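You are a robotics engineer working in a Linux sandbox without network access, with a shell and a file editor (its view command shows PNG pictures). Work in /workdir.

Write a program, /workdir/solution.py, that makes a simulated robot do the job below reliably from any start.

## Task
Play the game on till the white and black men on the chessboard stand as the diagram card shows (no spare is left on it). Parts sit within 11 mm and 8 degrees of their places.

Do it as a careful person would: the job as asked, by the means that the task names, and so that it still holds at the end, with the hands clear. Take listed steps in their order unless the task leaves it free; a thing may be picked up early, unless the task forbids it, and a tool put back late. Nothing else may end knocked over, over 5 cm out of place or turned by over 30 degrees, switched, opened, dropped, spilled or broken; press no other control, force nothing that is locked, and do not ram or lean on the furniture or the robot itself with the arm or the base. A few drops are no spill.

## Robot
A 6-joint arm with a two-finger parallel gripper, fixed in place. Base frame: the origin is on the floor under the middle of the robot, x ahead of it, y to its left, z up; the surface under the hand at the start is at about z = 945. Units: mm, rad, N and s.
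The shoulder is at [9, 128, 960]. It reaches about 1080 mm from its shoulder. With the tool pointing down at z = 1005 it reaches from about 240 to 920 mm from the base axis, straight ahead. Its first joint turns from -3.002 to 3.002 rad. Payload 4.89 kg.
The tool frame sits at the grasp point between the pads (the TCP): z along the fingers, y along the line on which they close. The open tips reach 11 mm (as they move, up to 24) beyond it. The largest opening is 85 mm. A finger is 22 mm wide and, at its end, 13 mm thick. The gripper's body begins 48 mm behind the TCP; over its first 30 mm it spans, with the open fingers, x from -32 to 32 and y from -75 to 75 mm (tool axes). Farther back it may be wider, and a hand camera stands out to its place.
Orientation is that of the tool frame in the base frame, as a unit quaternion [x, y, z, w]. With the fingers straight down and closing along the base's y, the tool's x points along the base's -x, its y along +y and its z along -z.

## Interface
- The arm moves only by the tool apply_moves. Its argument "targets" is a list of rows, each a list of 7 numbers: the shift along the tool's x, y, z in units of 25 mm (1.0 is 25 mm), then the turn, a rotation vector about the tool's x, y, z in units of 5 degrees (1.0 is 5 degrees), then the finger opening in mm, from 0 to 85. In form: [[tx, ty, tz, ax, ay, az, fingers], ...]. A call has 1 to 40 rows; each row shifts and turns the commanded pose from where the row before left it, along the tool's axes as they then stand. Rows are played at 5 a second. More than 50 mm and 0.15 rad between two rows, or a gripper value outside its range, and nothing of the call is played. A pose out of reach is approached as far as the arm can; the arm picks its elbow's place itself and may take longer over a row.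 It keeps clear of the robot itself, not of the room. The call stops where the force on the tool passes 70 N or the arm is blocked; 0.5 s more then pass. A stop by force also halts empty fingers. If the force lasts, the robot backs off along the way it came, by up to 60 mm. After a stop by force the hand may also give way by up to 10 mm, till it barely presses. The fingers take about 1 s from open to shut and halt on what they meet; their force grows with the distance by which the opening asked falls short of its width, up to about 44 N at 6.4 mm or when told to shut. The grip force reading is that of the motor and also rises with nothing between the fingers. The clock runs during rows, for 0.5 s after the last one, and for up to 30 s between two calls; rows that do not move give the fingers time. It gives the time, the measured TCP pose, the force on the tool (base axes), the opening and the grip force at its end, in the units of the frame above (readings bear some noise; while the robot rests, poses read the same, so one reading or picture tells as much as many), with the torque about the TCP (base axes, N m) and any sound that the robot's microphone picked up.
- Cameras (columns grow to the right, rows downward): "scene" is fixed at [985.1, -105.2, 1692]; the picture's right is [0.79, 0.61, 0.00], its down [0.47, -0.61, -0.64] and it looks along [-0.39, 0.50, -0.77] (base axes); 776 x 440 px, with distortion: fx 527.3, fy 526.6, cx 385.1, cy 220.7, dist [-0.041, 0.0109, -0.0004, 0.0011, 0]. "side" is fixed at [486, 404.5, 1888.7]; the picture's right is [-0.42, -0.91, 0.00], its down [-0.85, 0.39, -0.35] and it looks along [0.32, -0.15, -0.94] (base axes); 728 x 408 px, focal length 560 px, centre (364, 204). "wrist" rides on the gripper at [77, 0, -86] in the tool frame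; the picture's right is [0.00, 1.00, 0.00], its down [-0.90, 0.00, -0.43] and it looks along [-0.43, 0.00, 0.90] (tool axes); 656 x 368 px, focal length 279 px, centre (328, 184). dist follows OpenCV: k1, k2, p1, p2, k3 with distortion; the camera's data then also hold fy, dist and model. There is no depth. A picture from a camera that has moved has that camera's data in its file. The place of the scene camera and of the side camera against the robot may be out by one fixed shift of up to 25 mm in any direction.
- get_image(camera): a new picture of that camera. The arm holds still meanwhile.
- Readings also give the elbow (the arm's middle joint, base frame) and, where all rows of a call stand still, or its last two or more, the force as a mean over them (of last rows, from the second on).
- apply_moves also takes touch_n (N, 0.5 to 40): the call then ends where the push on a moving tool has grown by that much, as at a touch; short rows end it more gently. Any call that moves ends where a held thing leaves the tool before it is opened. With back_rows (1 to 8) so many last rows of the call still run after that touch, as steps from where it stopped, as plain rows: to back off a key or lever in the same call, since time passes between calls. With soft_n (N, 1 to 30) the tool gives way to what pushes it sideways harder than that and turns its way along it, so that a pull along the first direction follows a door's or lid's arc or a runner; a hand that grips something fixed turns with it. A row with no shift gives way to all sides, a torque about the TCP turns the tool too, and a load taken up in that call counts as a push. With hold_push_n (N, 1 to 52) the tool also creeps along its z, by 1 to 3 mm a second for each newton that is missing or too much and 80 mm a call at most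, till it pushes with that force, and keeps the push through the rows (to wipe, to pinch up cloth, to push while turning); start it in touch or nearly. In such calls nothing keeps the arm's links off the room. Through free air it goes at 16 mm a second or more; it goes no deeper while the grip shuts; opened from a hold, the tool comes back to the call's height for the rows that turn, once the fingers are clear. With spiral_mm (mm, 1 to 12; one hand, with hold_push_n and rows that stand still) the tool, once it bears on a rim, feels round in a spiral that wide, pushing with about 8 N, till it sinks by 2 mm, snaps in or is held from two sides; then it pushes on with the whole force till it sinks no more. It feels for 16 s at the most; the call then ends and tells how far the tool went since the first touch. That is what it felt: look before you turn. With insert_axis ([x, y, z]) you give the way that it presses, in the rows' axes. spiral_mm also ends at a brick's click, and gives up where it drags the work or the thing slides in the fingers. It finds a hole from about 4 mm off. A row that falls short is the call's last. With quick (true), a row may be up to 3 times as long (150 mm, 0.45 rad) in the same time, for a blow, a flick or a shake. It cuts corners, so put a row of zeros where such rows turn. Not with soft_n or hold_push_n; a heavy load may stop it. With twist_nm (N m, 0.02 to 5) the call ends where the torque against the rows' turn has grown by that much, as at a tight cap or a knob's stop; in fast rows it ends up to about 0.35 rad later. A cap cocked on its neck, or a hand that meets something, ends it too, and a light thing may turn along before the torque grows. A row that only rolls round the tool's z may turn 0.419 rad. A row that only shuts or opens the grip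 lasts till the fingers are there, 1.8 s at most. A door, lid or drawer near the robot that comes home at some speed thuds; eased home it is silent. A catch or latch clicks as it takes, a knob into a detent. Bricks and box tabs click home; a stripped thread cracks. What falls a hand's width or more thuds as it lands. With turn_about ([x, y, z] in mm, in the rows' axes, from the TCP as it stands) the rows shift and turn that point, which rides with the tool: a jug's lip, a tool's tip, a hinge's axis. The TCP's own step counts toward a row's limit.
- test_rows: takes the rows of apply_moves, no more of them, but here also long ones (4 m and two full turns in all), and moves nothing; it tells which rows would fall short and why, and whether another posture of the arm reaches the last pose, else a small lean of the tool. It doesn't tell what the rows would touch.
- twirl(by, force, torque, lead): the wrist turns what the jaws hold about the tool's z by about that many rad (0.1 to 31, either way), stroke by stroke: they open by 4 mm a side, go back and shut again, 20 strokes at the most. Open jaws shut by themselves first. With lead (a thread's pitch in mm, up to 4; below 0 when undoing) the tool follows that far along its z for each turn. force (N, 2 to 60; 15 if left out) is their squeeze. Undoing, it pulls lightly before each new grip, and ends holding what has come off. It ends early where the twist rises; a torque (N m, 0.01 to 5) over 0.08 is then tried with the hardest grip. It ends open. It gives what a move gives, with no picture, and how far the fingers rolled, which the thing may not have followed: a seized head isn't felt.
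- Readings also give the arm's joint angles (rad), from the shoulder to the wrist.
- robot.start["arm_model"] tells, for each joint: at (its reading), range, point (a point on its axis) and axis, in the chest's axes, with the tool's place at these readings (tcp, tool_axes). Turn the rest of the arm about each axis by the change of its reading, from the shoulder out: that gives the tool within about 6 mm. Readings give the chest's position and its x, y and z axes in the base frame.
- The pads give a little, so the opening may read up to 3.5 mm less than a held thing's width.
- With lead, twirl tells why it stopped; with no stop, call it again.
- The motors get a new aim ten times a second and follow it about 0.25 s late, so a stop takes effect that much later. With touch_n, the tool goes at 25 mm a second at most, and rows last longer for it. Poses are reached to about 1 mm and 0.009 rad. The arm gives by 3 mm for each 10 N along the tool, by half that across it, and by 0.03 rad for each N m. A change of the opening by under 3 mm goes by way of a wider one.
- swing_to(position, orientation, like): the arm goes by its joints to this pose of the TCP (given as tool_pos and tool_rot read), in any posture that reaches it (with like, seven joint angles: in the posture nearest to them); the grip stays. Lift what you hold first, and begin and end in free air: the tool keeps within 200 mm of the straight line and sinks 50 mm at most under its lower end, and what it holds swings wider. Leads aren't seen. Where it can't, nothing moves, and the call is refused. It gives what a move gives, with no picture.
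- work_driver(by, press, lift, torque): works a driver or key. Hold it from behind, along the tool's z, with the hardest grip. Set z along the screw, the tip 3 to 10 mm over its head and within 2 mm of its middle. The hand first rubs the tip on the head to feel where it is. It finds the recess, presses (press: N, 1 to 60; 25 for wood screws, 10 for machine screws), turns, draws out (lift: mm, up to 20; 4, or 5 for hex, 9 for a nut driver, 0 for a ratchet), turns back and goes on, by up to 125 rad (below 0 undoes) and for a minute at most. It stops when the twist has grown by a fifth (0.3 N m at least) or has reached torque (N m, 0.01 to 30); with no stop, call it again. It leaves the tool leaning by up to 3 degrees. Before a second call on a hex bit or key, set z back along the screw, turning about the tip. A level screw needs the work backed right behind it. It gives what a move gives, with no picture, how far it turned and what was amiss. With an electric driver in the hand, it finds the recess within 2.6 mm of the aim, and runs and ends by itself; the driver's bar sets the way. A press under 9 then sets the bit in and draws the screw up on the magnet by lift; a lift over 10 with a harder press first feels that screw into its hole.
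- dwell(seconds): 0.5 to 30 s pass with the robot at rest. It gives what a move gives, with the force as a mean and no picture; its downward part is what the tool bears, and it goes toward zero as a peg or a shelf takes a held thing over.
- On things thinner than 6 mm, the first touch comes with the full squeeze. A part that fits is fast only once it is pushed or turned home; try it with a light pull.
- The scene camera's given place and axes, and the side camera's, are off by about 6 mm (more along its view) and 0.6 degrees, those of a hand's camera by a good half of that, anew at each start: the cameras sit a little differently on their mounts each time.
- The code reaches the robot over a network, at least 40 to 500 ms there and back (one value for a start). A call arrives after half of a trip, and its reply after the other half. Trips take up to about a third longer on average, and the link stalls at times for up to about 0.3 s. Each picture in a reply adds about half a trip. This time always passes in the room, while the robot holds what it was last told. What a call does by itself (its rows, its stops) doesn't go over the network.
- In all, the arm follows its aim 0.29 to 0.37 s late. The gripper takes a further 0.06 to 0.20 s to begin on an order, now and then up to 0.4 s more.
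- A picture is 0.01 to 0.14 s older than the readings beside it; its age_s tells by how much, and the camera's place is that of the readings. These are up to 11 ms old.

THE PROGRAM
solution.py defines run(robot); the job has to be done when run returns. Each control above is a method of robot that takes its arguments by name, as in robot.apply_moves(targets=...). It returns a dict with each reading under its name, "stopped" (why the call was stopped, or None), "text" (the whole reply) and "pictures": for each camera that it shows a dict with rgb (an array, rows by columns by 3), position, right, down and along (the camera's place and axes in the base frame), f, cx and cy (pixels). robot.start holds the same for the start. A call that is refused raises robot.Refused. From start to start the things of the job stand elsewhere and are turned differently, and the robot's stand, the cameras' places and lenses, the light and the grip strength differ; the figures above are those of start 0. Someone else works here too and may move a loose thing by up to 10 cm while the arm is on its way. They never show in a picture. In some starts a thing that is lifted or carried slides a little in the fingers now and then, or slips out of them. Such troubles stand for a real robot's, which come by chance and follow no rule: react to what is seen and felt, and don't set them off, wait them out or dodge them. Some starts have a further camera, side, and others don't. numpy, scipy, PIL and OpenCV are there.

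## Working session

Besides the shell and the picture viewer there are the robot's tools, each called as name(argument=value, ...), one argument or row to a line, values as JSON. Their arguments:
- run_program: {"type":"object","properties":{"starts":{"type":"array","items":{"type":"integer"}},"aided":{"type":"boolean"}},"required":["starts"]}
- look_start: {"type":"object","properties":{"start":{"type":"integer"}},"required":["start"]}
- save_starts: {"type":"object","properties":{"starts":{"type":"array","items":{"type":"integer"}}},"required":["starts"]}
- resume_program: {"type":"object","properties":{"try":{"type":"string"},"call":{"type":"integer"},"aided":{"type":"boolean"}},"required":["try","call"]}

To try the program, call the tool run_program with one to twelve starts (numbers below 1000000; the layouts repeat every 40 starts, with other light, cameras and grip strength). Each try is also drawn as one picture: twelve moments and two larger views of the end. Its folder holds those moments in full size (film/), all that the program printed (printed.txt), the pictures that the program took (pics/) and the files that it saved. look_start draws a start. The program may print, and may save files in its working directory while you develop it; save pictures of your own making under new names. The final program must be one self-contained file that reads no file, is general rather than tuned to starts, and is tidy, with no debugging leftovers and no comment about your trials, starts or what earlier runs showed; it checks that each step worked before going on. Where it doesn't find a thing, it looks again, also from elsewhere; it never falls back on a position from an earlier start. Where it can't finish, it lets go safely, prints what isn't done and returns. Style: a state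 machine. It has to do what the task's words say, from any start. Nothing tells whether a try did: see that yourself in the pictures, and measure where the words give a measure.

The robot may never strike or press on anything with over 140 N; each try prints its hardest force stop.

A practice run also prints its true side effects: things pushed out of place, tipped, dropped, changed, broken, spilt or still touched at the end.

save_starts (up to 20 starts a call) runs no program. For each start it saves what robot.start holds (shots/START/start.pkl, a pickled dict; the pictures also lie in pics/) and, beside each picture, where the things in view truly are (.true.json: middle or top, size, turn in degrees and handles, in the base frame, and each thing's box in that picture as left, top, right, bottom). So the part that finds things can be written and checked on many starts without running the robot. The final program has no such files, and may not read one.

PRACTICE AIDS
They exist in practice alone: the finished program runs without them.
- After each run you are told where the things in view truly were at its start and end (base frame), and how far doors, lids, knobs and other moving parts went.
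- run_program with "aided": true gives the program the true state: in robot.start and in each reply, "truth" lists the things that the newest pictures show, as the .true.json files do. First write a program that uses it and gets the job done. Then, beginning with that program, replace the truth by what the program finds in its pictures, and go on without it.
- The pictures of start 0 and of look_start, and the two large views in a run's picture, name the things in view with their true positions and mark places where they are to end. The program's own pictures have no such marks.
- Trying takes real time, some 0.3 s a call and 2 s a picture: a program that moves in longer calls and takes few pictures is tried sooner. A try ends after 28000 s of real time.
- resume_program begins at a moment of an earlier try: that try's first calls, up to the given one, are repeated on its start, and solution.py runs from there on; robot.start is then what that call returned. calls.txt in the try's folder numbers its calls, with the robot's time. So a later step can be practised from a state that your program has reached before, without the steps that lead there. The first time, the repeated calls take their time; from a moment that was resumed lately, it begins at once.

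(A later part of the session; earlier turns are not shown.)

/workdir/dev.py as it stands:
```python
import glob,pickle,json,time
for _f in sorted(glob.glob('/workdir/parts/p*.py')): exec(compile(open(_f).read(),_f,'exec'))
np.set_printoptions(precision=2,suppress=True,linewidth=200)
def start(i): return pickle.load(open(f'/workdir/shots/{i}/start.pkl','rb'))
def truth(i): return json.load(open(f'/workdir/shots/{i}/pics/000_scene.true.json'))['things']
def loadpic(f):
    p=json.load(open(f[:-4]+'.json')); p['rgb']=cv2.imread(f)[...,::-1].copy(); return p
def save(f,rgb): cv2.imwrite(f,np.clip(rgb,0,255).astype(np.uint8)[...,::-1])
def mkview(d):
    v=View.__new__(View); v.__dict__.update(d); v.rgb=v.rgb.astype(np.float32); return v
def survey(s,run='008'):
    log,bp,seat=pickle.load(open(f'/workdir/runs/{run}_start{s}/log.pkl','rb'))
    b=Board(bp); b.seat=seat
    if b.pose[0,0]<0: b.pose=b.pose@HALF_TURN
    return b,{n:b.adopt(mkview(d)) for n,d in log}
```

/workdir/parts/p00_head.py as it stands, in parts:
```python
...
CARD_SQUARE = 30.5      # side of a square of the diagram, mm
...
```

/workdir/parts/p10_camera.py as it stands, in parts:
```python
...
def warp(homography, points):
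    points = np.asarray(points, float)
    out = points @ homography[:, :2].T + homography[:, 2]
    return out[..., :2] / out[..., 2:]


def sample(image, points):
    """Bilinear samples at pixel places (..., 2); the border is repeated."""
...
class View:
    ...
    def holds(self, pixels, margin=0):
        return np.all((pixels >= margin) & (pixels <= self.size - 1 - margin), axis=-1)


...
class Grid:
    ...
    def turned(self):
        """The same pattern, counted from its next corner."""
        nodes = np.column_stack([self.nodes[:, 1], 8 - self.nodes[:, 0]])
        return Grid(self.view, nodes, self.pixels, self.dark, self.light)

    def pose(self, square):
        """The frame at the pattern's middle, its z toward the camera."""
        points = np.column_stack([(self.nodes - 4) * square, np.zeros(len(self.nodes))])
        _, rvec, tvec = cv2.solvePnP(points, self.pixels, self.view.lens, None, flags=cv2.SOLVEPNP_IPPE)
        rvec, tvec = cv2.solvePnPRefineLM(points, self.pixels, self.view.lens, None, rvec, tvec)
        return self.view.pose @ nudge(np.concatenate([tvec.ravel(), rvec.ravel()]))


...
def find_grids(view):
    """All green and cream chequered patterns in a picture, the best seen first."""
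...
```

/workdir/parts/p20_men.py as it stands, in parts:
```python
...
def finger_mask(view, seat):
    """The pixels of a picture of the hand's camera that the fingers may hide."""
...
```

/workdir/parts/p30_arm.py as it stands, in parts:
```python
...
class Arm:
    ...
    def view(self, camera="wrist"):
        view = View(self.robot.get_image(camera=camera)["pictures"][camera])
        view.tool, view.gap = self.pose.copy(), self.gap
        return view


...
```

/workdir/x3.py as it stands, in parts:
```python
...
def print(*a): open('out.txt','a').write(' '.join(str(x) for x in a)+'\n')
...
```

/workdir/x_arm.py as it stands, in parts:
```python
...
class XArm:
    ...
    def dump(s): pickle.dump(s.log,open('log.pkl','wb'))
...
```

run_program(
  starts=[0,19,10,43,57,61,67,69],
)

```text
start 0: the program ran to its end; ended at 50 s after 18 calls; force stops 0; side effects: none; picture: runs/009_start0/film.png
truly, at the start (base frame, mm): chess rook middle [552.0, 254.0, 999.0], turned -163.0 degrees; chess knight middle [579.0, 230.0, 1001.0], turned 105.0 degrees; chess bishop middle [609.0, 200.0, 1002.0], turned 136.0 degrees; chess queen middle [637.0, 174.0, 1006.0], turned -141.0 degrees; chess king middle [665.0, 147.0, 1011.0], turned -92.0 degrees; chess bishop middle [693.0, 119.0, 1002.0], turned 36.0 degrees; chess rook middle [749.0, 65.0, 999.0], turned -115.0 degrees; chess pawn middle [580.0, 284.0, 993.0], turned -119.0 degrees; chess pawn middle [608.0, 255.0, 993.0], turned 139.0 degrees; chess pawn middle [636.0, 228.0, 993.0], turned -47.0 degrees; chess pawn middle [722.0, 146.0, 993.0], turned 146.0 degrees; chess pawn middle [747.0, 120.0, 993.0], turned 45.0 degrees; chess pawn middle [777.0, 92.0, 993.0], turned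 -180.0 degrees; chess knight middle [749.0, 174.0, 1001.0], turned 15.0 degrees; chess pawn middle [719.0, 257.0, 993.0], turned -71.0 degrees; chess pawn middle [747.0, 229.0, 993.0], turned 13.0 degrees
truly, at the end (base frame, mm): chess rook middle [552.0, 254.0, 999.0], turned -163.0 degrees; chess knight middle [579.0, 230.0, 1001.0], turned 105.0 degrees; chess bishop middle [609.0, 200.0, 1002.0], turned 136.0 degrees; chess queen middle [637.0, 174.0, 1006.0], turned -141.0 degrees; chess king middle [665.0, 147.0, 1011.0], turned -92.0 degrees; chess bishop middle [693.0, 119.0, 1002.0], turned 36.0 degrees; chess rook middle [749.0, 65.0, 999.0], turned -115.0 degrees; chess pawn middle [580.0, 284.0, 993.0], turned -119.0 degrees; chess pawn middle [608.0, 255.0, 993.0], turned 139.0 degrees; chess pawn middle [636.0, 228.0, 993.0], turned -47.0 degrees; chess pawn middle [722.0, 146.0, 993.0], turned 146.0 degrees; chess pawn middle [747.0, 120.0, 993.0], turned 45.0 degrees; chess pawn middle [777.0, 92.0, 993.0], turned -180.0 degrees; chess knight middle [749.0, 174.0, 1001.0], turned 15.0 degrees; chess pawn middle [719.0, 257.0, 993.0], turned -71.0 degrees; chess pawn middle [747.0, 229.0, 993.0], turned 13.0 degrees

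start 19: the program ran to its end; ended at 44 s after 18 calls; force stops 0; side effects: none; picture: runs/009_start19/film.png
truly, at the start (base frame, mm): chess rook middle [446.0, 148.0, 999.0], turned -163.0 degrees; chess knight middle [473.0, 124.0, 1001.0], turned 105.0 degrees; chess bishop middle [503.0, 94.0, 1002.0], turned 136.0 degrees; chess queen middle [530.0, 68.0, 1006.0], turned -141.0 degrees; chess king middle [558.0, 41.0, 1011.0], turned -92.0 degrees; chess bishop middle [587.0, 13.0, 1002.0], turned 36.0 degrees; chess rook middle [643.0, -41.0, 999.0], turned -115.0 degrees; chess pawn middle [474.0, 178.0, 993.0], turned -119.0 degrees; chess pawn middle [502.0, 149.0, 993.0], turned 139.0 degrees; chess pawn middle [530.0, 122.0, 993.0], turned -47.0 degrees; chess pawn middle [616.0, 40.0, 993.0], turned 146.0 degrees; chess pawn middle [641.0, 14.0, 993.0], turned 45.0 degrees; chess pawn middle [670.0, -14.0, 993.0], turned -180.0 degrees; chess knight middle [643.0, 68.0, 1001.0], turned 15.0 degrees; chess pawn middle [613.0, 151.0, 993.0], turned -71.0 degrees; chess pawn middle [641.0, 123.0, 993.0], turned 13.0 degrees
truly, at the end (base frame, mm): chess rook middle [446.0, 148.0, 999.0], turned -163.0 degrees; chess knight middle [473.0, 124.0, 1001.0], turned 105.0 degrees; chess bishop middle [503.0, 94.0, 1002.0], turned 136.0 degrees; chess queen middle [530.0, 68.0, 1006.0], turned -141.0 degrees; chess king middle [558.0, 41.0, 1011.0], turned -92.0 degrees; chess bishop middle [587.0, 13.0, 1002.0], turned 36.0 degrees; chess rook middle [643.0, -41.0, 999.0], turned -115.0 degrees; chess pawn middle [474.0, 178.0, 993.0], turned -119.0 degrees; chess pawn middle [502.0, 149.0, 993.0], turned 139.0 degrees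; chess pawn middle [530.0, 122.0, 993.0], turned -47.0 degrees; chess pawn middle [616.0, 40.0, 993.0], turned 146.0 degrees; chess pawn middle [641.0, 14.0, 993.0], turned 45.0 degrees; chess pawn middle [670.0, -14.0, 993.0], turned -180.0 degrees; chess knight middle [643.0, 68.0, 1001.0], turned 15.0 degrees; chess pawn middle [613.0, 151.0, 993.0], turned -71.0 degrees; chess pawn middle [641.0, 123.0, 993.0], turned 13.0 degrees

start 10: the program ran to its end; ended at 44 s after 18 calls; force stops 0; side effects: none; picture: runs/009_start10/film.png
truly, at the start (base frame, mm): chess rook middle [517.0, 78.0, 999.0], turned -163.0 degrees; chess knight middle [543.0, 53.0, 1001.0], turned 105.0 degrees; chess bishop middle [574.0, 23.0, 1002.0], turned 136.0 degrees; chess queen middle [601.0, -3.0, 1006.0], turned -141.0 degrees; chess king middle [629.0, -29.0, 1011.0], turned -92.0 degrees; chess bishop middle [658.0, -58.0, 1002.0], turned 36.0 degrees; chess rook middle [713.0, -111.0, 999.0], turned -115.0 degrees; chess pawn middle [544.0, 107.0, 993.0], turned -119.0 degrees; chess pawn middle [573.0, 78.0, 993.0], turned 139.0 degrees; chess pawn middle [601.0, 52.0, 993.0], turned -47.0 degrees; chess pawn middle [686.0, -31.0, 993.0], turned 146.0 degrees; chess pawn middle [712.0, -57.0, 993.0], turned 45.0 degrees; chess pawn middle [741.0, -84.0, 993.0], turned -180.0 degrees; chess knight middle [714.0, -2.0, 1001.0], turned 15.0 degrees; chess pawn middle [684.0, 81.0, 993.0], turned -71.0 degrees; chess pawn middle [711.0, 53.0, 993.0], turned 13.0 degrees
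truly, at the end (base frame, mm): chess rook middle [517.0, 78.0, 999.0], turned -163.0 degrees; chess knight middle [543.0, 53.0, 1001.0], turned 105.0 degrees; chess bishop middle [574.0, 23.0, 1002.0], turned 136.0 degrees; chess queen middle [601.0, -3.0, 1006.0], turned -141.0 degrees; chess king middle [629.0, -29.0, 1011.0], turned -92.0 degrees; chess bishop middle [658.0, -58.0, 1002.0], turned 36.0 degrees; chess rook middle [713.0, -111.0, 999.0], turned -115.0 degrees; chess pawn middle [544.0, 107.0, 993.0], turned -119.0 degrees; chess pawn middle [573.0, 78.0, 993.0], turned 139.0 degrees; chess pawn middle [601.0, 52.0, 993.0], turned -47.0 degrees; chess pawn middle [686.0, -31.0, 993.0], turned 146.0 degrees; chess pawn middle [712.0, -57.0, 993.0], turned 45.0 degrees; chess pawn middle [741.0, -84.0, 993.0], turned -180.0 degrees; chess knight middle [714.0, -2.0, 1001.0], turned 15.0 degrees; chess pawn middle [684.0, 81.0, 993.0], turned -71.0 degrees; chess pawn middle [711.0, 53.0, 993.0], turned 13.0 degrees

start 43: the program ran to its end; ended at 45 s after 18 calls; force stops 0; side effects: none; picture: runs/009_start43/film.png
truly, at the start (base frame, mm): chess rook middle [552.0, 113.0, 999.0], turned -163.0 degrees; chess knight middle [579.0, 88.0, 1001.0], turned 105.0 degrees; chess bishop middle [609.0, 59.0, 1002.0], turned 136.0 degrees; chess queen middle [636.0, 33.0, 1006.0], turned -141.0 degrees; chess king middle [665.0, 6.0, 1011.0], turned -92.0 degrees; chess bishop middle [693.0, -22.0, 1002.0], turned 36.0 degrees; chess rook middle [749.0, -76.0, 999.0], turned -115.0 degrees; chess pawn middle [580.0, 143.0, 993.0], turned -119.0 degrees; chess pawn middle [608.0, 114.0, 993.0], turned 139.0 degrees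; chess pawn middle [636.0, 87.0, 993.0], turned -47.0 degrees; chess pawn middle [722.0, 5.0, 993.0], turned 146.0 degrees; chess pawn middle [747.0, -21.0, 993.0], turned 45.0 degrees; chess pawn middle [777.0, -49.0, 993.0], turned -180.0 degrees; chess knight middle [749.0, 33.0, 1001.0], turned 15.0 degrees; chess pawn middle [719.0, 116.0, 993.0], turned -71.0 degrees; chess pawn middle [747.0, 88.0, 993.0], turned 13.0 degrees
truly, at the end (base frame, mm): chess rook middle [552.0, 113.0, 999.0], turned -163.0 degrees; chess knight middle [579.0, 88.0, 1001.0], turned 105.0 degrees; chess bishop middle [609.0, 59.0, 1002.0], turned 136.0 degrees; chess queen middle [636.0, 33.0, 1006.0], turned -141.0 degrees; chess king middle [665.0, 6.0, 1011.0], turned -92.0 degrees; chess bishop middle [693.0, -22.0, 1002.0], turned 36.0 degrees; chess rook middle [749.0, -76.0, 999.0], turned -115.0 degrees; chess pawn middle [580.0, 143.0, 993.0], turned -119.0 degrees; chess pawn middle [608.0, 114.0, 993.0], turned 139.0 degrees; chess pawn middle [636.0, 87.0, 993.0], turned -47.0 degrees; chess pawn middle [722.0, 5.0, 993.0], turned 146.0 degrees; chess pawn middle [747.0, -21.0, 993.0], turned 45.0 degrees; chess pawn middle [777.0, -49.0, 993.0], turned -180.0 degrees; chess knight middle [749.0, 33.0, 1001.0], turned 15.0 degrees; chess pawn middle [719.0, 116.0, 993.0], turned -71.0 degrees; chess pawn middle [747.0, 88.0, 993.0], turned 13.0 degrees

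start 57: the program ran to its end; ended at 43 s after 18 calls; force stops 0; side effects: none; picture: runs/009_start57/film.png
truly, at the start (base frame, mm): chess rook middle [552.0, 184.0, 999.0], turned -163.0 degrees; chess knight middle [579.0, 159.0, 1001.0], turned 105.0 degrees; chess bishop middle [609.0, 129.0, 1002.0], turned 136.0 degrees; chess queen middle [636.0, 103.0, 1006.0], turned -141.0 degrees; chess king middle [665.0, 77.0, 1011.0], turned -92.0 degrees; chess bishop middle [693.0, 49.0, 1002.0], turned 36.0 degrees; chess rook middle [749.0, -5.0, 999.0], turned -115.0 degrees; chess pawn middle [580.0, 213.0, 993.0], turned -119.0 degrees; chess pawn middle [608.0, 184.0, 993.0], turned 139.0 degrees; chess pawn middle [636.0, 158.0, 993.0], turned -47.0 degrees; chess pawn middle [722.0, 75.0, 993.0], turned 146.0 degrees; chess pawn middle [747.0, 49.0, 993.0], turned 45.0 degrees; chess pawn middle [777.0, 22.0, 993.0], turned -180.0 degrees; chess knight middle [749.0, 104.0, 1001.0], turned 15.0 degrees; chess pawn middle [719.0, 187.0, 993.0], turned -71.0 degrees; chess pawn middle [747.0, 159.0, 993.0], turned 13.0 degrees
truly, at the end (base frame, mm): chess rook middle [552.0, 184.0, 999.0], turned -163.0 degrees; chess knight middle [579.0, 159.0, 1001.0], turned 105.0 degrees; chess bishop middle [609.0, 129.0, 1002.0], turned 136.0 degrees; chess queen middle [636.0, 103.0, 1006.0], turned -141.0 degrees; chess king middle [665.0, 77.0, 1011.0], turned -92.0 degrees; chess bishop middle [693.0, 49.0, 1002.0], turned 36.0 degrees; chess rook middle [749.0, -5.0, 999.0], turned -115.0 degrees; chess pawn middle [580.0, 213.0, 993.0], turned -119.0 degrees; chess pawn middle [608.0, 184.0, 993.0], turned 139.0 degrees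; chess pawn middle [636.0, 158.0, 993.0], turned -47.0 degrees; chess pawn middle [722.0, 75.0, 993.0], turned 146.0 degrees; chess pawn middle [747.0, 49.0, 993.0], turned 45.0 degrees; chess pawn middle [777.0, 22.0, 993.0], turned -180.0 degrees; chess knight middle [749.0, 104.0, 1001.0], turned 15.0 degrees; chess pawn middle [719.0, 187.0, 993.0], turned -71.0 degrees; chess pawn middle [747.0, 159.0, 993.0], turned 13.0 degrees

start 61: the program ran to its end; ended at 42 s after 18 calls; force stops 0; side effects: none; picture: runs/009_start61/film.png
truly, at the start (base frame, mm): chess rook middle [481.0, 325.0, 999.0], turned -163.0 degrees; chess knight middle [508.0, 301.0, 1001.0], turned 105.0 degrees; chess bishop middle [539.0, 271.0, 1002.0], turned 136.0 degrees; chess queen middle [566.0, 245.0, 1006.0], turned -141.0 degrees; chess king middle [594.0, 218.0, 1011.0], turned -92.0 degrees; chess bishop middle [622.0, 190.0, 1002.0], turned 36.0 degrees; chess rook middle [678.0, 136.0, 999.0], turned -115.0 degrees; chess pawn middle [509.0, 355.0, 993.0], turned -119.0 degrees; chess pawn middle [538.0, 326.0, 993.0], turned 139.0 degrees; chess pawn middle [565.0, 299.0, 993.0], turned -47.0 degrees; chess pawn middle [651.0, 217.0, 993.0], turned 146.0 degrees; chess pawn middle [677.0, 191.0, 993.0], turned 45.0 degrees; chess pawn middle [706.0, 163.0, 993.0], turned -180.0 degrees; chess knight middle [678.0, 245.0, 1001.0], turned 15.0 degrees; chess pawn middle [649.0, 328.0, 993.0], turned -71.0 degrees; chess pawn middle [676.0, 300.0, 993.0], turned 13.0 degrees
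truly, at the end (base frame, mm): chess rook middle [481.0, 325.0, 999.0], turned -163.0 degrees; chess knight middle [508.0, 301.0, 1001.0], turned 105.0 degrees; chess bishop middle [539.0, 271.0, 1002.0], turned 136.0 degrees; chess queen middle [566.0, 245.0, 1006.0], turned -141.0 degrees; chess king middle [594.0, 218.0, 1011.0], turned -92.0 degrees; chess bishop middle [622.0, 190.0, 1002.0], turned 36.0 degrees; chess rook middle [678.0, 136.0, 999.0], turned -115.0 degrees; chess pawn middle [509.0, 355.0, 993.0], turned -119.0 degrees; chess pawn middle [538.0, 326.0, 993.0], turned 139.0 degrees; chess pawn middle [565.0, 299.0, 993.0], turned -47.0 degrees; chess pawn middle [651.0, 217.0, 993.0], turned 146.0 degrees; chess pawn middle [677.0, 191.0, 993.0], turned 45.0 degrees; chess pawn middle [706.0, 163.0, 993.0], turned -180.0 degrees; chess knight middle [678.0, 245.0, 1001.0], turned 15.0 degrees; chess pawn middle [649.0, 328.0, 993.0], turned -71.0 degrees; chess pawn middle [676.0, 300.0, 993.0], turned 13.0 degrees

start 67: the program ran to its end; ended at 42 s after 18 calls; force stops 0; side effects: none; picture: runs/009_start67/film.png
truly, at the start (base frame, mm): chess rook middle [517.0, 78.0, 999.0], turned -163.0 degrees; chess knight middle [543.0, 53.0, 1001.0], turned 105.0 degrees; chess bishop middle [574.0, 23.0, 1002.0], turned 136.0 degrees; chess queen middle [601.0, -3.0, 1006.0], turned -141.0 degrees; chess king middle [629.0, -29.0, 1011.0], turned -92.0 degrees; chess bishop middle [658.0, -58.0, 1002.0], turned 36.0 degrees; chess rook middle [713.0, -112.0, 999.0], turned -115.0 degrees; chess pawn middle [544.0, 107.0, 993.0], turned -119.0 degrees; chess pawn middle [573.0, 78.0, 993.0], turned 139.0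 degrees; chess pawn middle [601.0, 52.0, 993.0], turned -47.0 degrees; chess pawn middle [686.0, -31.0, 993.0], turned 146.0 degrees; chess pawn middle [712.0, -57.0, 993.0], turned 45.0 degrees; chess pawn middle [741.0, -84.0, 993.0], turned -180.0 degrees; chess knight middle [714.0, -2.0, 1001.0], turned 15.0 degrees; chess pawn middle [684.0, 81.0, 993.0], turned -71.0 degrees; chess pawn middle [711.0, 52.0, 993.0], turned 13.0 degrees
truly, at the end (base frame, mm): chess rook middle [517.0, 78.0, 999.0], turned -163.0 degrees; chess knight middle [543.0, 53.0, 1001.0], turned 105.0 degrees; chess bishop middle [574.0, 23.0, 1002.0], turned 136.0 degrees; chess queen middle [601.0, -3.0, 1006.0], turned -141.0 degrees; chess king middle [629.0, -29.0, 1011.0], turned -92.0 degrees; chess bishop middle [658.0, -58.0, 1002.0], turned 36.0 degrees; chess rook middle [713.0, -112.0, 999.0], turned -115.0 degrees; chess pawn middle [544.0, 107.0, 993.0], turned -119.0 degrees; chess pawn middle [573.0, 78.0, 993.0], turned 139.0 degrees; chess pawn middle [601.0, 52.0, 993.0], turned -47.0 degrees; chess pawn middle [686.0, -31.0, 993.0], turned 146.0 degrees; chess pawn middle [712.0, -57.0, 993.0], turned 45.0 degrees; chess pawn middle [741.0, -84.0, 993.0], turned -180.0 degrees; chess knight middle [714.0, -2.0, 1001.0], turned 15.0 degrees; chess pawn middle [684.0, 81.0, 993.0], turned -71.0 degrees; chess pawn middle [711.0, 52.0, 993.0], turned 13.0 degrees

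start 69: the program ran to its end; ended at 44 s after 18 calls; force stops 0; side effects: none; picture: runs/009_start69/film.png
truly, at the start (base frame, mm): chess rook middle [517.0, 290.0, 999.0], turned -163.0 degrees; chess knight middle [543.0, 265.0, 1001.0], turned 105.0 degrees; chess bishop middle [574.0, 235.0, 1002.0], turned 136.0 degrees; chess queen middle [601.0, 210.0, 1006.0], turned -141.0 degrees; chess king middle [629.0, 183.0, 1011.0], turned -92.0 degrees; chess bishop middle [658.0, 155.0, 1002.0], turned 36.0 degrees; chess rook middle [713.0, 101.0, 999.0], turned -115.0 degrees; chess pawn middle [544.0, 320.0, 993.0], turned -119.0 degrees; chess pawn middle [573.0, 290.0, 993.0], turned 139.0 degrees; chess pawn middle [601.0, 264.0, 993.0], turned -47.0 degrees; chess pawn middle [686.0, 181.0, 993.0], turned 146.0 degrees; chess pawn middle [712.0, 155.0, 993.0], turned 45.0 degrees; chess pawn middle [741.0, 128.0, 993.0], turned -180.0 degrees; chess knight middle [714.0, 210.0, 1001.0], turned 15.0 degrees; chess pawn middle [684.0, 293.0, 993.0], turned -71.0 degrees; chess pawn middle [711.0, 265.0, 993.0], turned 13.0 degrees
truly, at the end (base frame, mm): chess rook middle [517.0, 290.0, 999.0], turned -163.0 degrees; chess knight middle [543.0, 265.0, 1001.0], turned 105.0 degrees; chess bishop middle [574.0, 235.0, 1002.0], turned 136.0 degrees; chess queen middle [601.0, 210.0, 1006.0], turned -141.0 degrees; chess king middle [629.0, 183.0, 1011.0], turned -92.0 degrees; chess bishop middle [658.0, 155.0, 1002.0], turned 36.0 degrees; chess rook middle [713.0, 101.0, 999.0], turned -115.0 degrees; chess pawn middle [544.0, 320.0, 993.0], turned -119.0 degrees; chess pawn middle [573.0, 290.0, 993.0], turned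 139.0 degrees; chess pawn middle [601.0, 264.0, 993.0], turned -47.0 degrees; chess pawn middle [686.0, 181.0, 993.0], turned 146.0 degrees; chess pawn middle [712.0, 155.0, 993.0], turned 45.0 degrees; chess pawn middle [741.0, 128.0, 993.0], turned -180.0 degrees; chess knight middle [714.0, 210.0, 1001.0], turned 15.0 degrees; chess pawn middle [684.0, 293.0, 993.0], turned -71.0 degrees; chess pawn middle [711.0, 265.0, 993.0], turned 13.0 degrees
```

```bash
cd /workdir && cat > t7.py <<'E'
exec(open('dev.py').read())
ims=[]
for s in (0,19,43,61):
    b,vs=survey(s,'009')
    ims.append(np.hstack([cv2.resize(vs[n].rgb,None,fx=.66,fy=.66,interpolation=cv2.INTER_AREA) for n in ('c0','c1','c2')]))
save('v/cards.png',np.vstack(ims))
b,vs=survey(0,'009')
save('v/surv0.png',np.vstack([np.hstack([vs[f'b{k}'].rgb,vs[f'b{k+1}'].rgb]) for k in (0,2,4)]))
E
python t7.py; grep -h "miss\|^c" runs/009_*/out.txt | cut -c1-110
```

```text
miss 0.1306286648480679 [746.92 257.76 963.57] -44.02036596015938 [ 1.11 -1.03  5.28] [46, 43, 41, 47, 42, 41]
c0 lean 3 low 327 err [-0.12 -0.19 -0.75] 0.17 [ 0.33  0.75  0.    0.46  1.99  1.26 -0.32]
c1 lean 15 low 326 err [-1.46 -1.47 -0.62] 0.26 [ 0.34  0.76  0.    0.52  2.27  1.22 -0.28]
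c2 lean 24 low 282 err [-1.11  0.84  0.5 ] 0.15 [ 0.28  0.98  0.    0.29  2.42  1.17 -0.3 ]
miss 0.0839471512690011 [710.38  81.12 963.59] 135.98806182706466 [ 0.28  1.39 -7.61] [45, 43, 43, 41, 44, 41]
c0 lean 0 low 333 err [-0.67 -0.13 -0.21] 0.19 [ 0.07  0.36  0.    1.    2.    1.11 -0.55]
c1 lean 0 low 388 err [-0.87  0.08 -0.55] 0.21 [ 0.14  0.67  0.    0.39  1.72  1.14 -0.49]
c2 lean 9 low 340 err [-0.54  0.29 -0.17] 0.17 [ 0.09  0.73  0.    0.48  2.01  1.07 -0.51]
miss 0.10411577598689803 [640.54 152.05 963.15] -43.98807199613676 [3.34 3.83 3.98] [45, 42, 43, 41, 44, 41]
c0 lean 0 low 341 err [-0.23 -0.45 -0.14] 0.28 [ 0.18  0.3   0.    1.08  2.06  1.16 -0.46]
c1 lean 0 low 388 err [ 0.15  0.3  -0.06] 0.19 [ 0.27  0.52  0.    0.65  1.87  1.22 -0.39]
c2 lean 3 low 360 err [ 0.34 -0.58  0.41] 0.08 [ 0.2   0.68  0.    0.49  1.91  1.16 -0.43]
miss 0.10131791288049641 [746.36 116.67 963.92] 136.1317658288592 [ 1.44 -3.92 -5.29] [47, 43, 41, 42, 42, 41]
c0 lean 0 low 334 err [-0.48 -0.41 -0.13] 0.22 [ 0.2   0.66  0.    0.55  1.9   1.18 -0.44]
c1 lean 6 low 368 err [ 0.12 -1.09 -0.17] 0.28 [ 0.21  0.75  0.    0.36  1.9   1.16 -0.42]
c2 lean 15 low 317 err [-0.39 -0.06  0.58] 0.19 [ 0.15  0.87  0.    0.33  2.15  1.09 -0.43]
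miss 0.0702534073145955 [746.37 187.99 963.12] 136.0004426976244 [-0.53 -1.35 -1.81] [46, 44, 41, 40, 43, 41]
c0 lean 0 low 337 err [ 0.59 -0.71  0.63] 0.13 [ 0.2   0.81  0.    0.29  1.8   1.18 -0.42]
c1 lean 12 low 341 err [ 0.06 -0.26  0.24] 0.36 [ 0.24  0.8   0.    0.38  2.1   1.17 -0.35]
c2 lean 24 low 284 err [-0.02 -0.1   0.87] 0.35 [ 0.18  0.96  0.    0.32  2.4   1.1  -0.36]
miss 0.09282982273180096 [675.44 329.36 963.57] -44.05174339200596 [ 1.59 -0.39 -0.6 ] [47, 43, 42, 42, 44, 42
c0 lean 0 low 330 err [-1.16  0.09 -0.29] 0.27 [ 0.44  0.71  0.    0.49  1.93  1.33 -0.25]
c1 lean 12 low 340 err [-0.45  0.68  0.05] 0.24 [ 0.47  0.75  0.    0.48  2.2   1.33 -0.2 ]
c2 lean 21 low 293 err [-0.35  0.04  0.65] 0.21 [ 0.39  0.87  0.    0.45  2.44  1.25 -0.23]
miss 0.0813206753864506 [711.16  81.52 963.18] -44.00642758906415 [-1.55  0.75 -1.28] [44, 43, 41, 42, 44, 41]
c0 lean 0 low 334 err [-0.72  0.04 -0.18] 0.25 [ 0.07  0.42  0.    0.92  1.97  1.1  -0.56]
c1 lean 0 low 387 err [ 0.   -0.08  0.19] 0.17 [ 0.14  0.67  0.    0.38  1.72  1.14 -0.49]
c2 lean 9 low 340 err [-0.2   0.13  0.75] 0.12 [ 0.09  0.73  0.    0.47  2.02  1.07 -0.51]
miss 0.07869893235988457 [711.22 293.84 963.39] -43.96567624067618 [-0.54 -2.64 -2.46] [45, 44, 42, 43, 43, 42
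c0 lean 3 low 329 err [-0.58 -0.85  0.07] 0.24 [ 0.39  0.7   0.    0.55  2.04  1.28 -0.28]
c1 lean 12 low 340 err [-0.76  0.56 -0.96] 0.29 [ 0.41  0.79  0.    0.41  2.15  1.29 -0.24]
c2 lean 21 low 293 err [-0.93 -1.05  0.16] 0.18 [ 0.34  0.94  0.    0.32  2.36  1.22 -0.27]
```

View /workdir/v/cards.png

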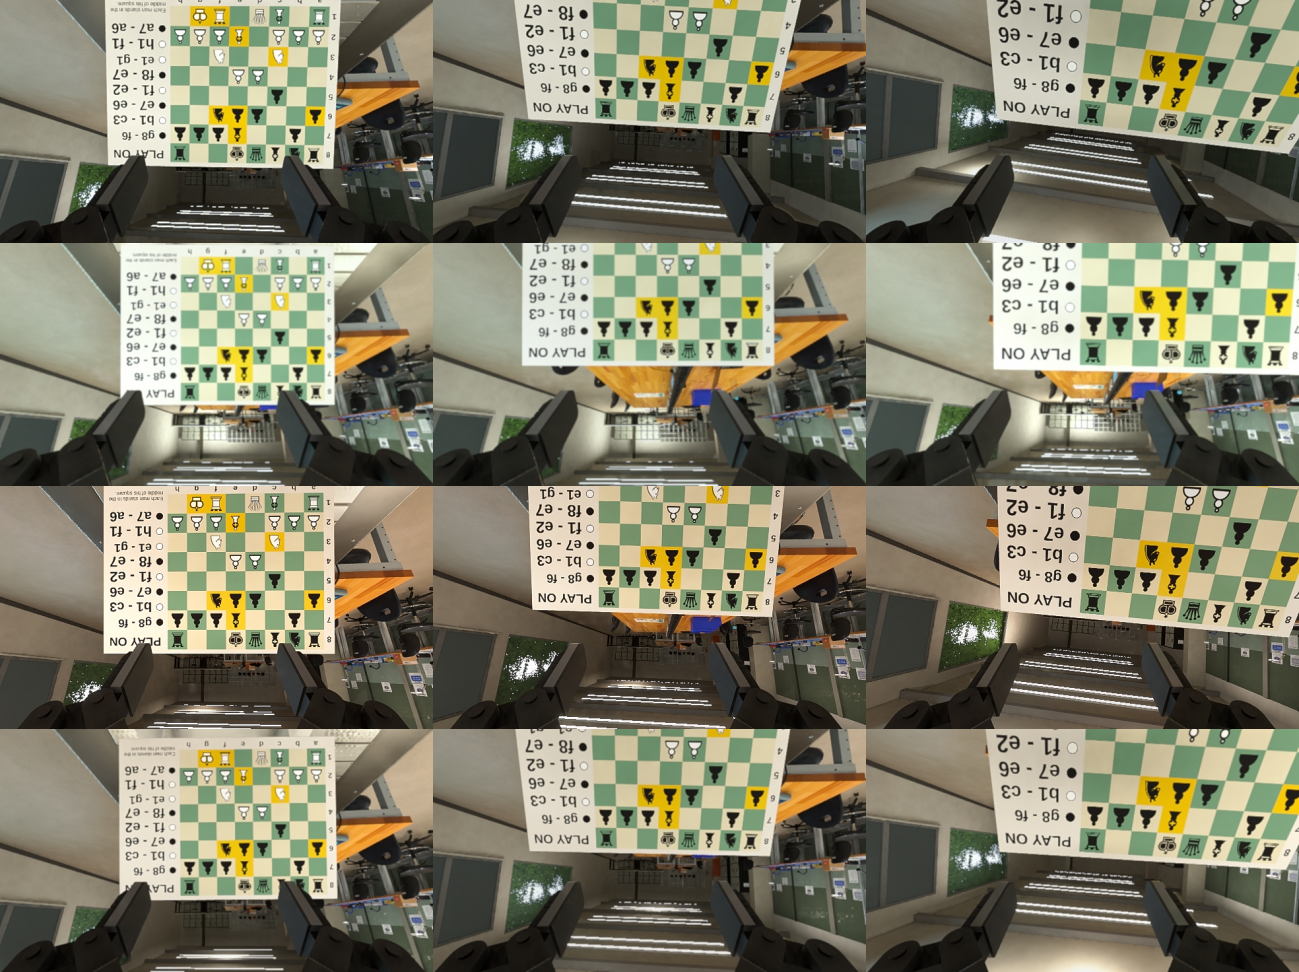

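View /workdir/v/surv0.png

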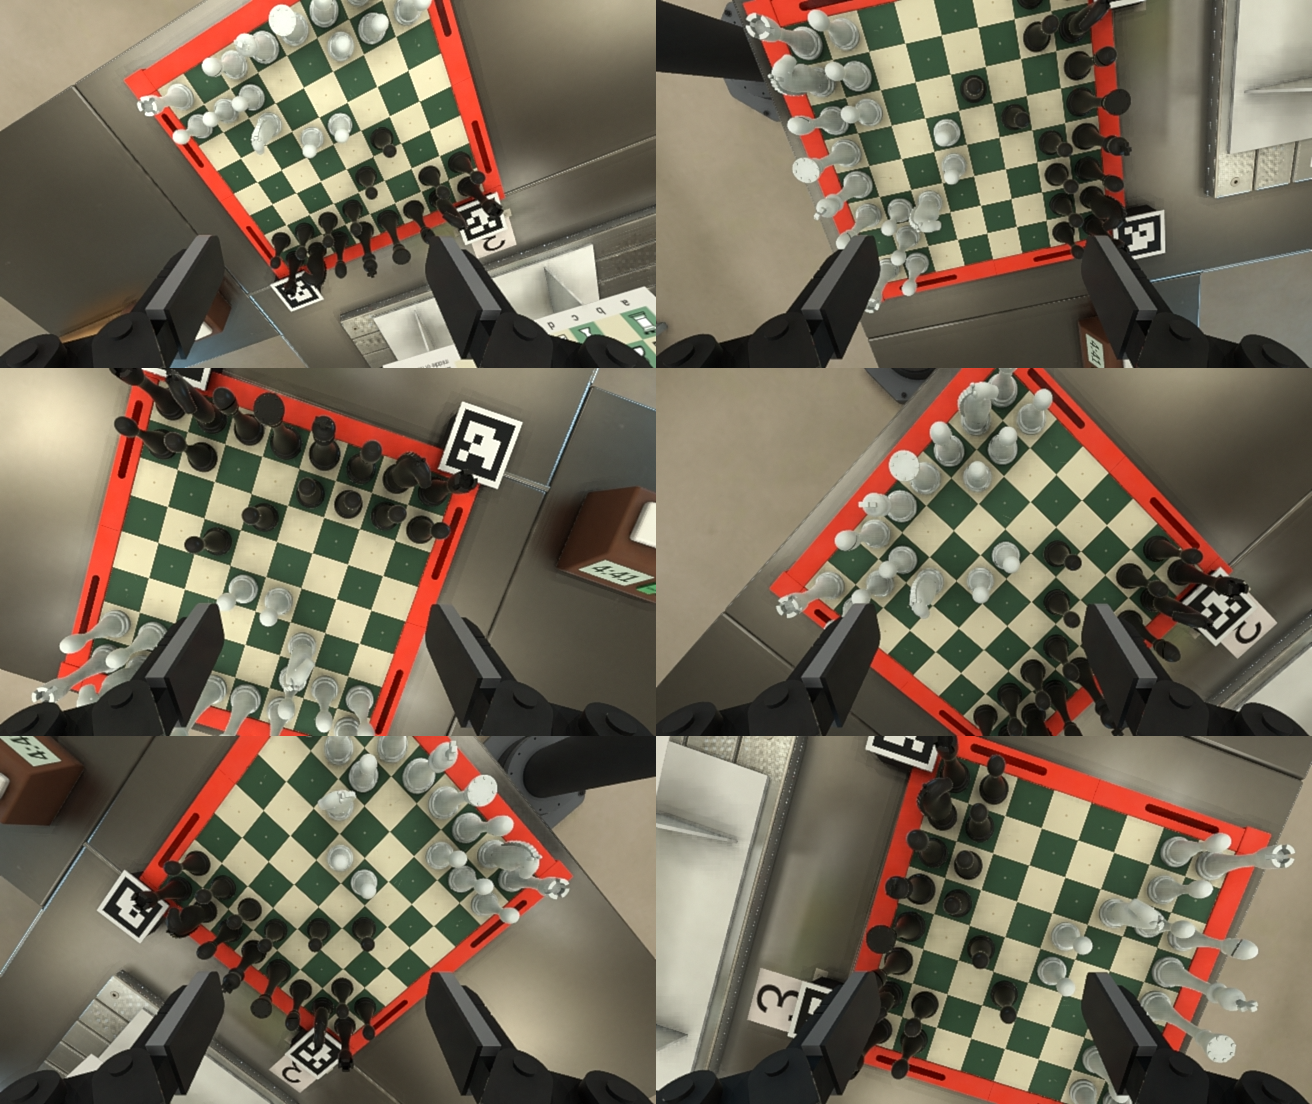

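```bash
cd /workdir && cat > parts/p50_card.py <<'E'
# ---------------------------------------------------------------- the card

CELL = 48               # pixels to a square in the flattened picture of the card
SQUARES = list(itertools.product(range(8), repeat=2))
# Outlines of the diagram's signs in ten rows from the top: left and right edges, pixels of a cell.
SIGNS = {}


def square_name(square):
    return "abcdefgh"[square[0]] + str(square[1] + 1)


def standing_grids(view):
    """The diagrams in a picture, each counted from its lower left corner."""
    grids = [grid for grid in find_grids(view) if grid.pose(CARD_SQUARE)[2, 2] < 0.85]
    return [grid if grid.pose(CARD_SQUARE)[2, 1] > 0 else grid.turned().turned() for grid in grids]


def flatten_card(grids, seat):
    """The diagram and the list beside it, seen square on and merged. Cream is 1; unseen is nan."""
    across, up = np.meshgrid((np.arange(int(11.2 * CELL)) + 0.5) / CELL, 8 - (np.arange(8 * CELL) + 0.5) / CELL)
    total, weights = 0.0, 0.0
    for grid in grids:
        spots = warp(grid.mapping, np.dstack([across, up]))
        hidden = sample(finger_mask(grid.view, seat).astype(np.float32), spots) > 0
        sharpness = np.linalg.norm(np.gradient(spots, axis=1), axis=-1) ** 4
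        weight = (sharpness * (grid.view.holds(spots, 1) & ~hidden))[..., None]
        cream = np.exp(grid.light[0] - grid.light * [0, 1, 1])[[1, 0, 2]] - 12
        total, weights = total + weight * sample(grid.view.rgb, spots) / cream, weights + weight
    return (total / np.where(weights > 0, weights, np.nan)).astype(np.float32)


def sign_outline(cell, ground):
    """Left and right edges of the sign on a square, row by row, and the pixels between them."""
    ink = np.abs(cell - ground).max(axis=-1) > 0.16
    ink[:, :5] = ink[:, -5:] = False
    rows = ink[4:44].reshape(10, 4, CELL).sum(axis=1) >= 2
    left = np.where(rows.any(axis=1), rows.argmax(axis=1), CELL // 2)
    right = np.where(rows.any(axis=1), CELL - rows[:, ::-1].argmax(axis=1), CELL // 2)
    return np.concatenate([left, right])
E
cat > t7.py <<'E'
exec(open('dev.py').read())
rows=['rnbqk..r','.p..bppp','p..ppn..','..p.....','...PP...','..N..N..','PPP.BPPP','R.BQ.RK.']
ims=[];prof={};fl={}
for s in (0,19,10,43,57,61,67,69):
    b,vs=survey(s,'009'); gs=[]
    for n in ('c0','c1'):
        v=vs[n]; v.pose=v.given@b.seat; g=standing_grids(v); gs+=g[:1]
    f=flatten_card(gs,b.seat); print(s,len(gs),np.isnan(f).mean()); fl[s]=f
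    ims.append(np.nan_to_num(f)*200)
    for j in range(8):
        for i in range(8):
            c=f[j*48:j*48+48,i*48:i*48+48]; gr=np.median(c[6:30,[3,4,43,44]].reshape(-1,3),axis=0)
            prof.setdefault(rows[j][i],[]).append(sign_outline(c,gr))
pickle.dump(fl,open('v/flat.pkl','wb'))
save('v/cards.png',np.vstack([np.hstack(ims[:2]),np.hstack(ims[2:4]),np.hstack(ims[4:6])]))
for k in sorted(prof,key=str.lower):
    p=np.array(prof[k]); m=np.median(p,axis=0); print(k,m.astype(int),np.abs(p-m).mean(axis=1).max())
E
python t7.py
```

```text
0 2 0.0
19 2 0.0
10 2 0.0
43 2 0.0
57 2 0.0
61 2 0.0
67 2 0.0
69 2 0.0
. [24 24 24 24 24 24 24 24 24 24 24 24 24 24 24 24 24 24 24 24] 0.0
b [20 19 17 16 16 18 17 16 13 16 27 28 31 32 32 30 30 32 35 33] 1.1
B [20 19 17 16 16 17 17 16 14 20 28 28 30 32 32 30 30 32 34 30] 2.55
k [21 20 10  7  6  7  9 12 12 24 26 27 38 41 41 41 39 36 36 24] 1.3
K [21 18 10  7  6  6  9 11 12 15 27 29 38 41 42 41 39 37 36 34] 1.525
n [21 14 13 12 11 10 10 15 14 24 24 26 29 32 34 36 37 38 38 29] 2.475
N [19 13 11 10 10 10 10 13 13 15 25 26 30 33 35 36 37 38 38 29] 3.025
p [21 20 17 16 16 14 11  9  9 24 27 28 30 32 32 34 37 39 39 24] 2.925
P [20 20 17 16 16 14 11  9  9 24 27 28 30 32 32 34 37 39 39 24] 2.55
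q [22 13  7 10 11 13 13 13 13 24 27 35 40 38 36 35 34 34 34 24] 0.525
Q [21 13  8  9 11 13 13 13 13 19 25 34 41 38 36 35 34 34 34 32] 2.675
r [10 11 13 15 15 15 14 13 10 24 38 37 35 33 33 33 34 35 38 24] 1.7
R [10 11 12 14 14 14 13 12 10 18 38 37 35 34 34 34 34 36 38 29] 3.5
```

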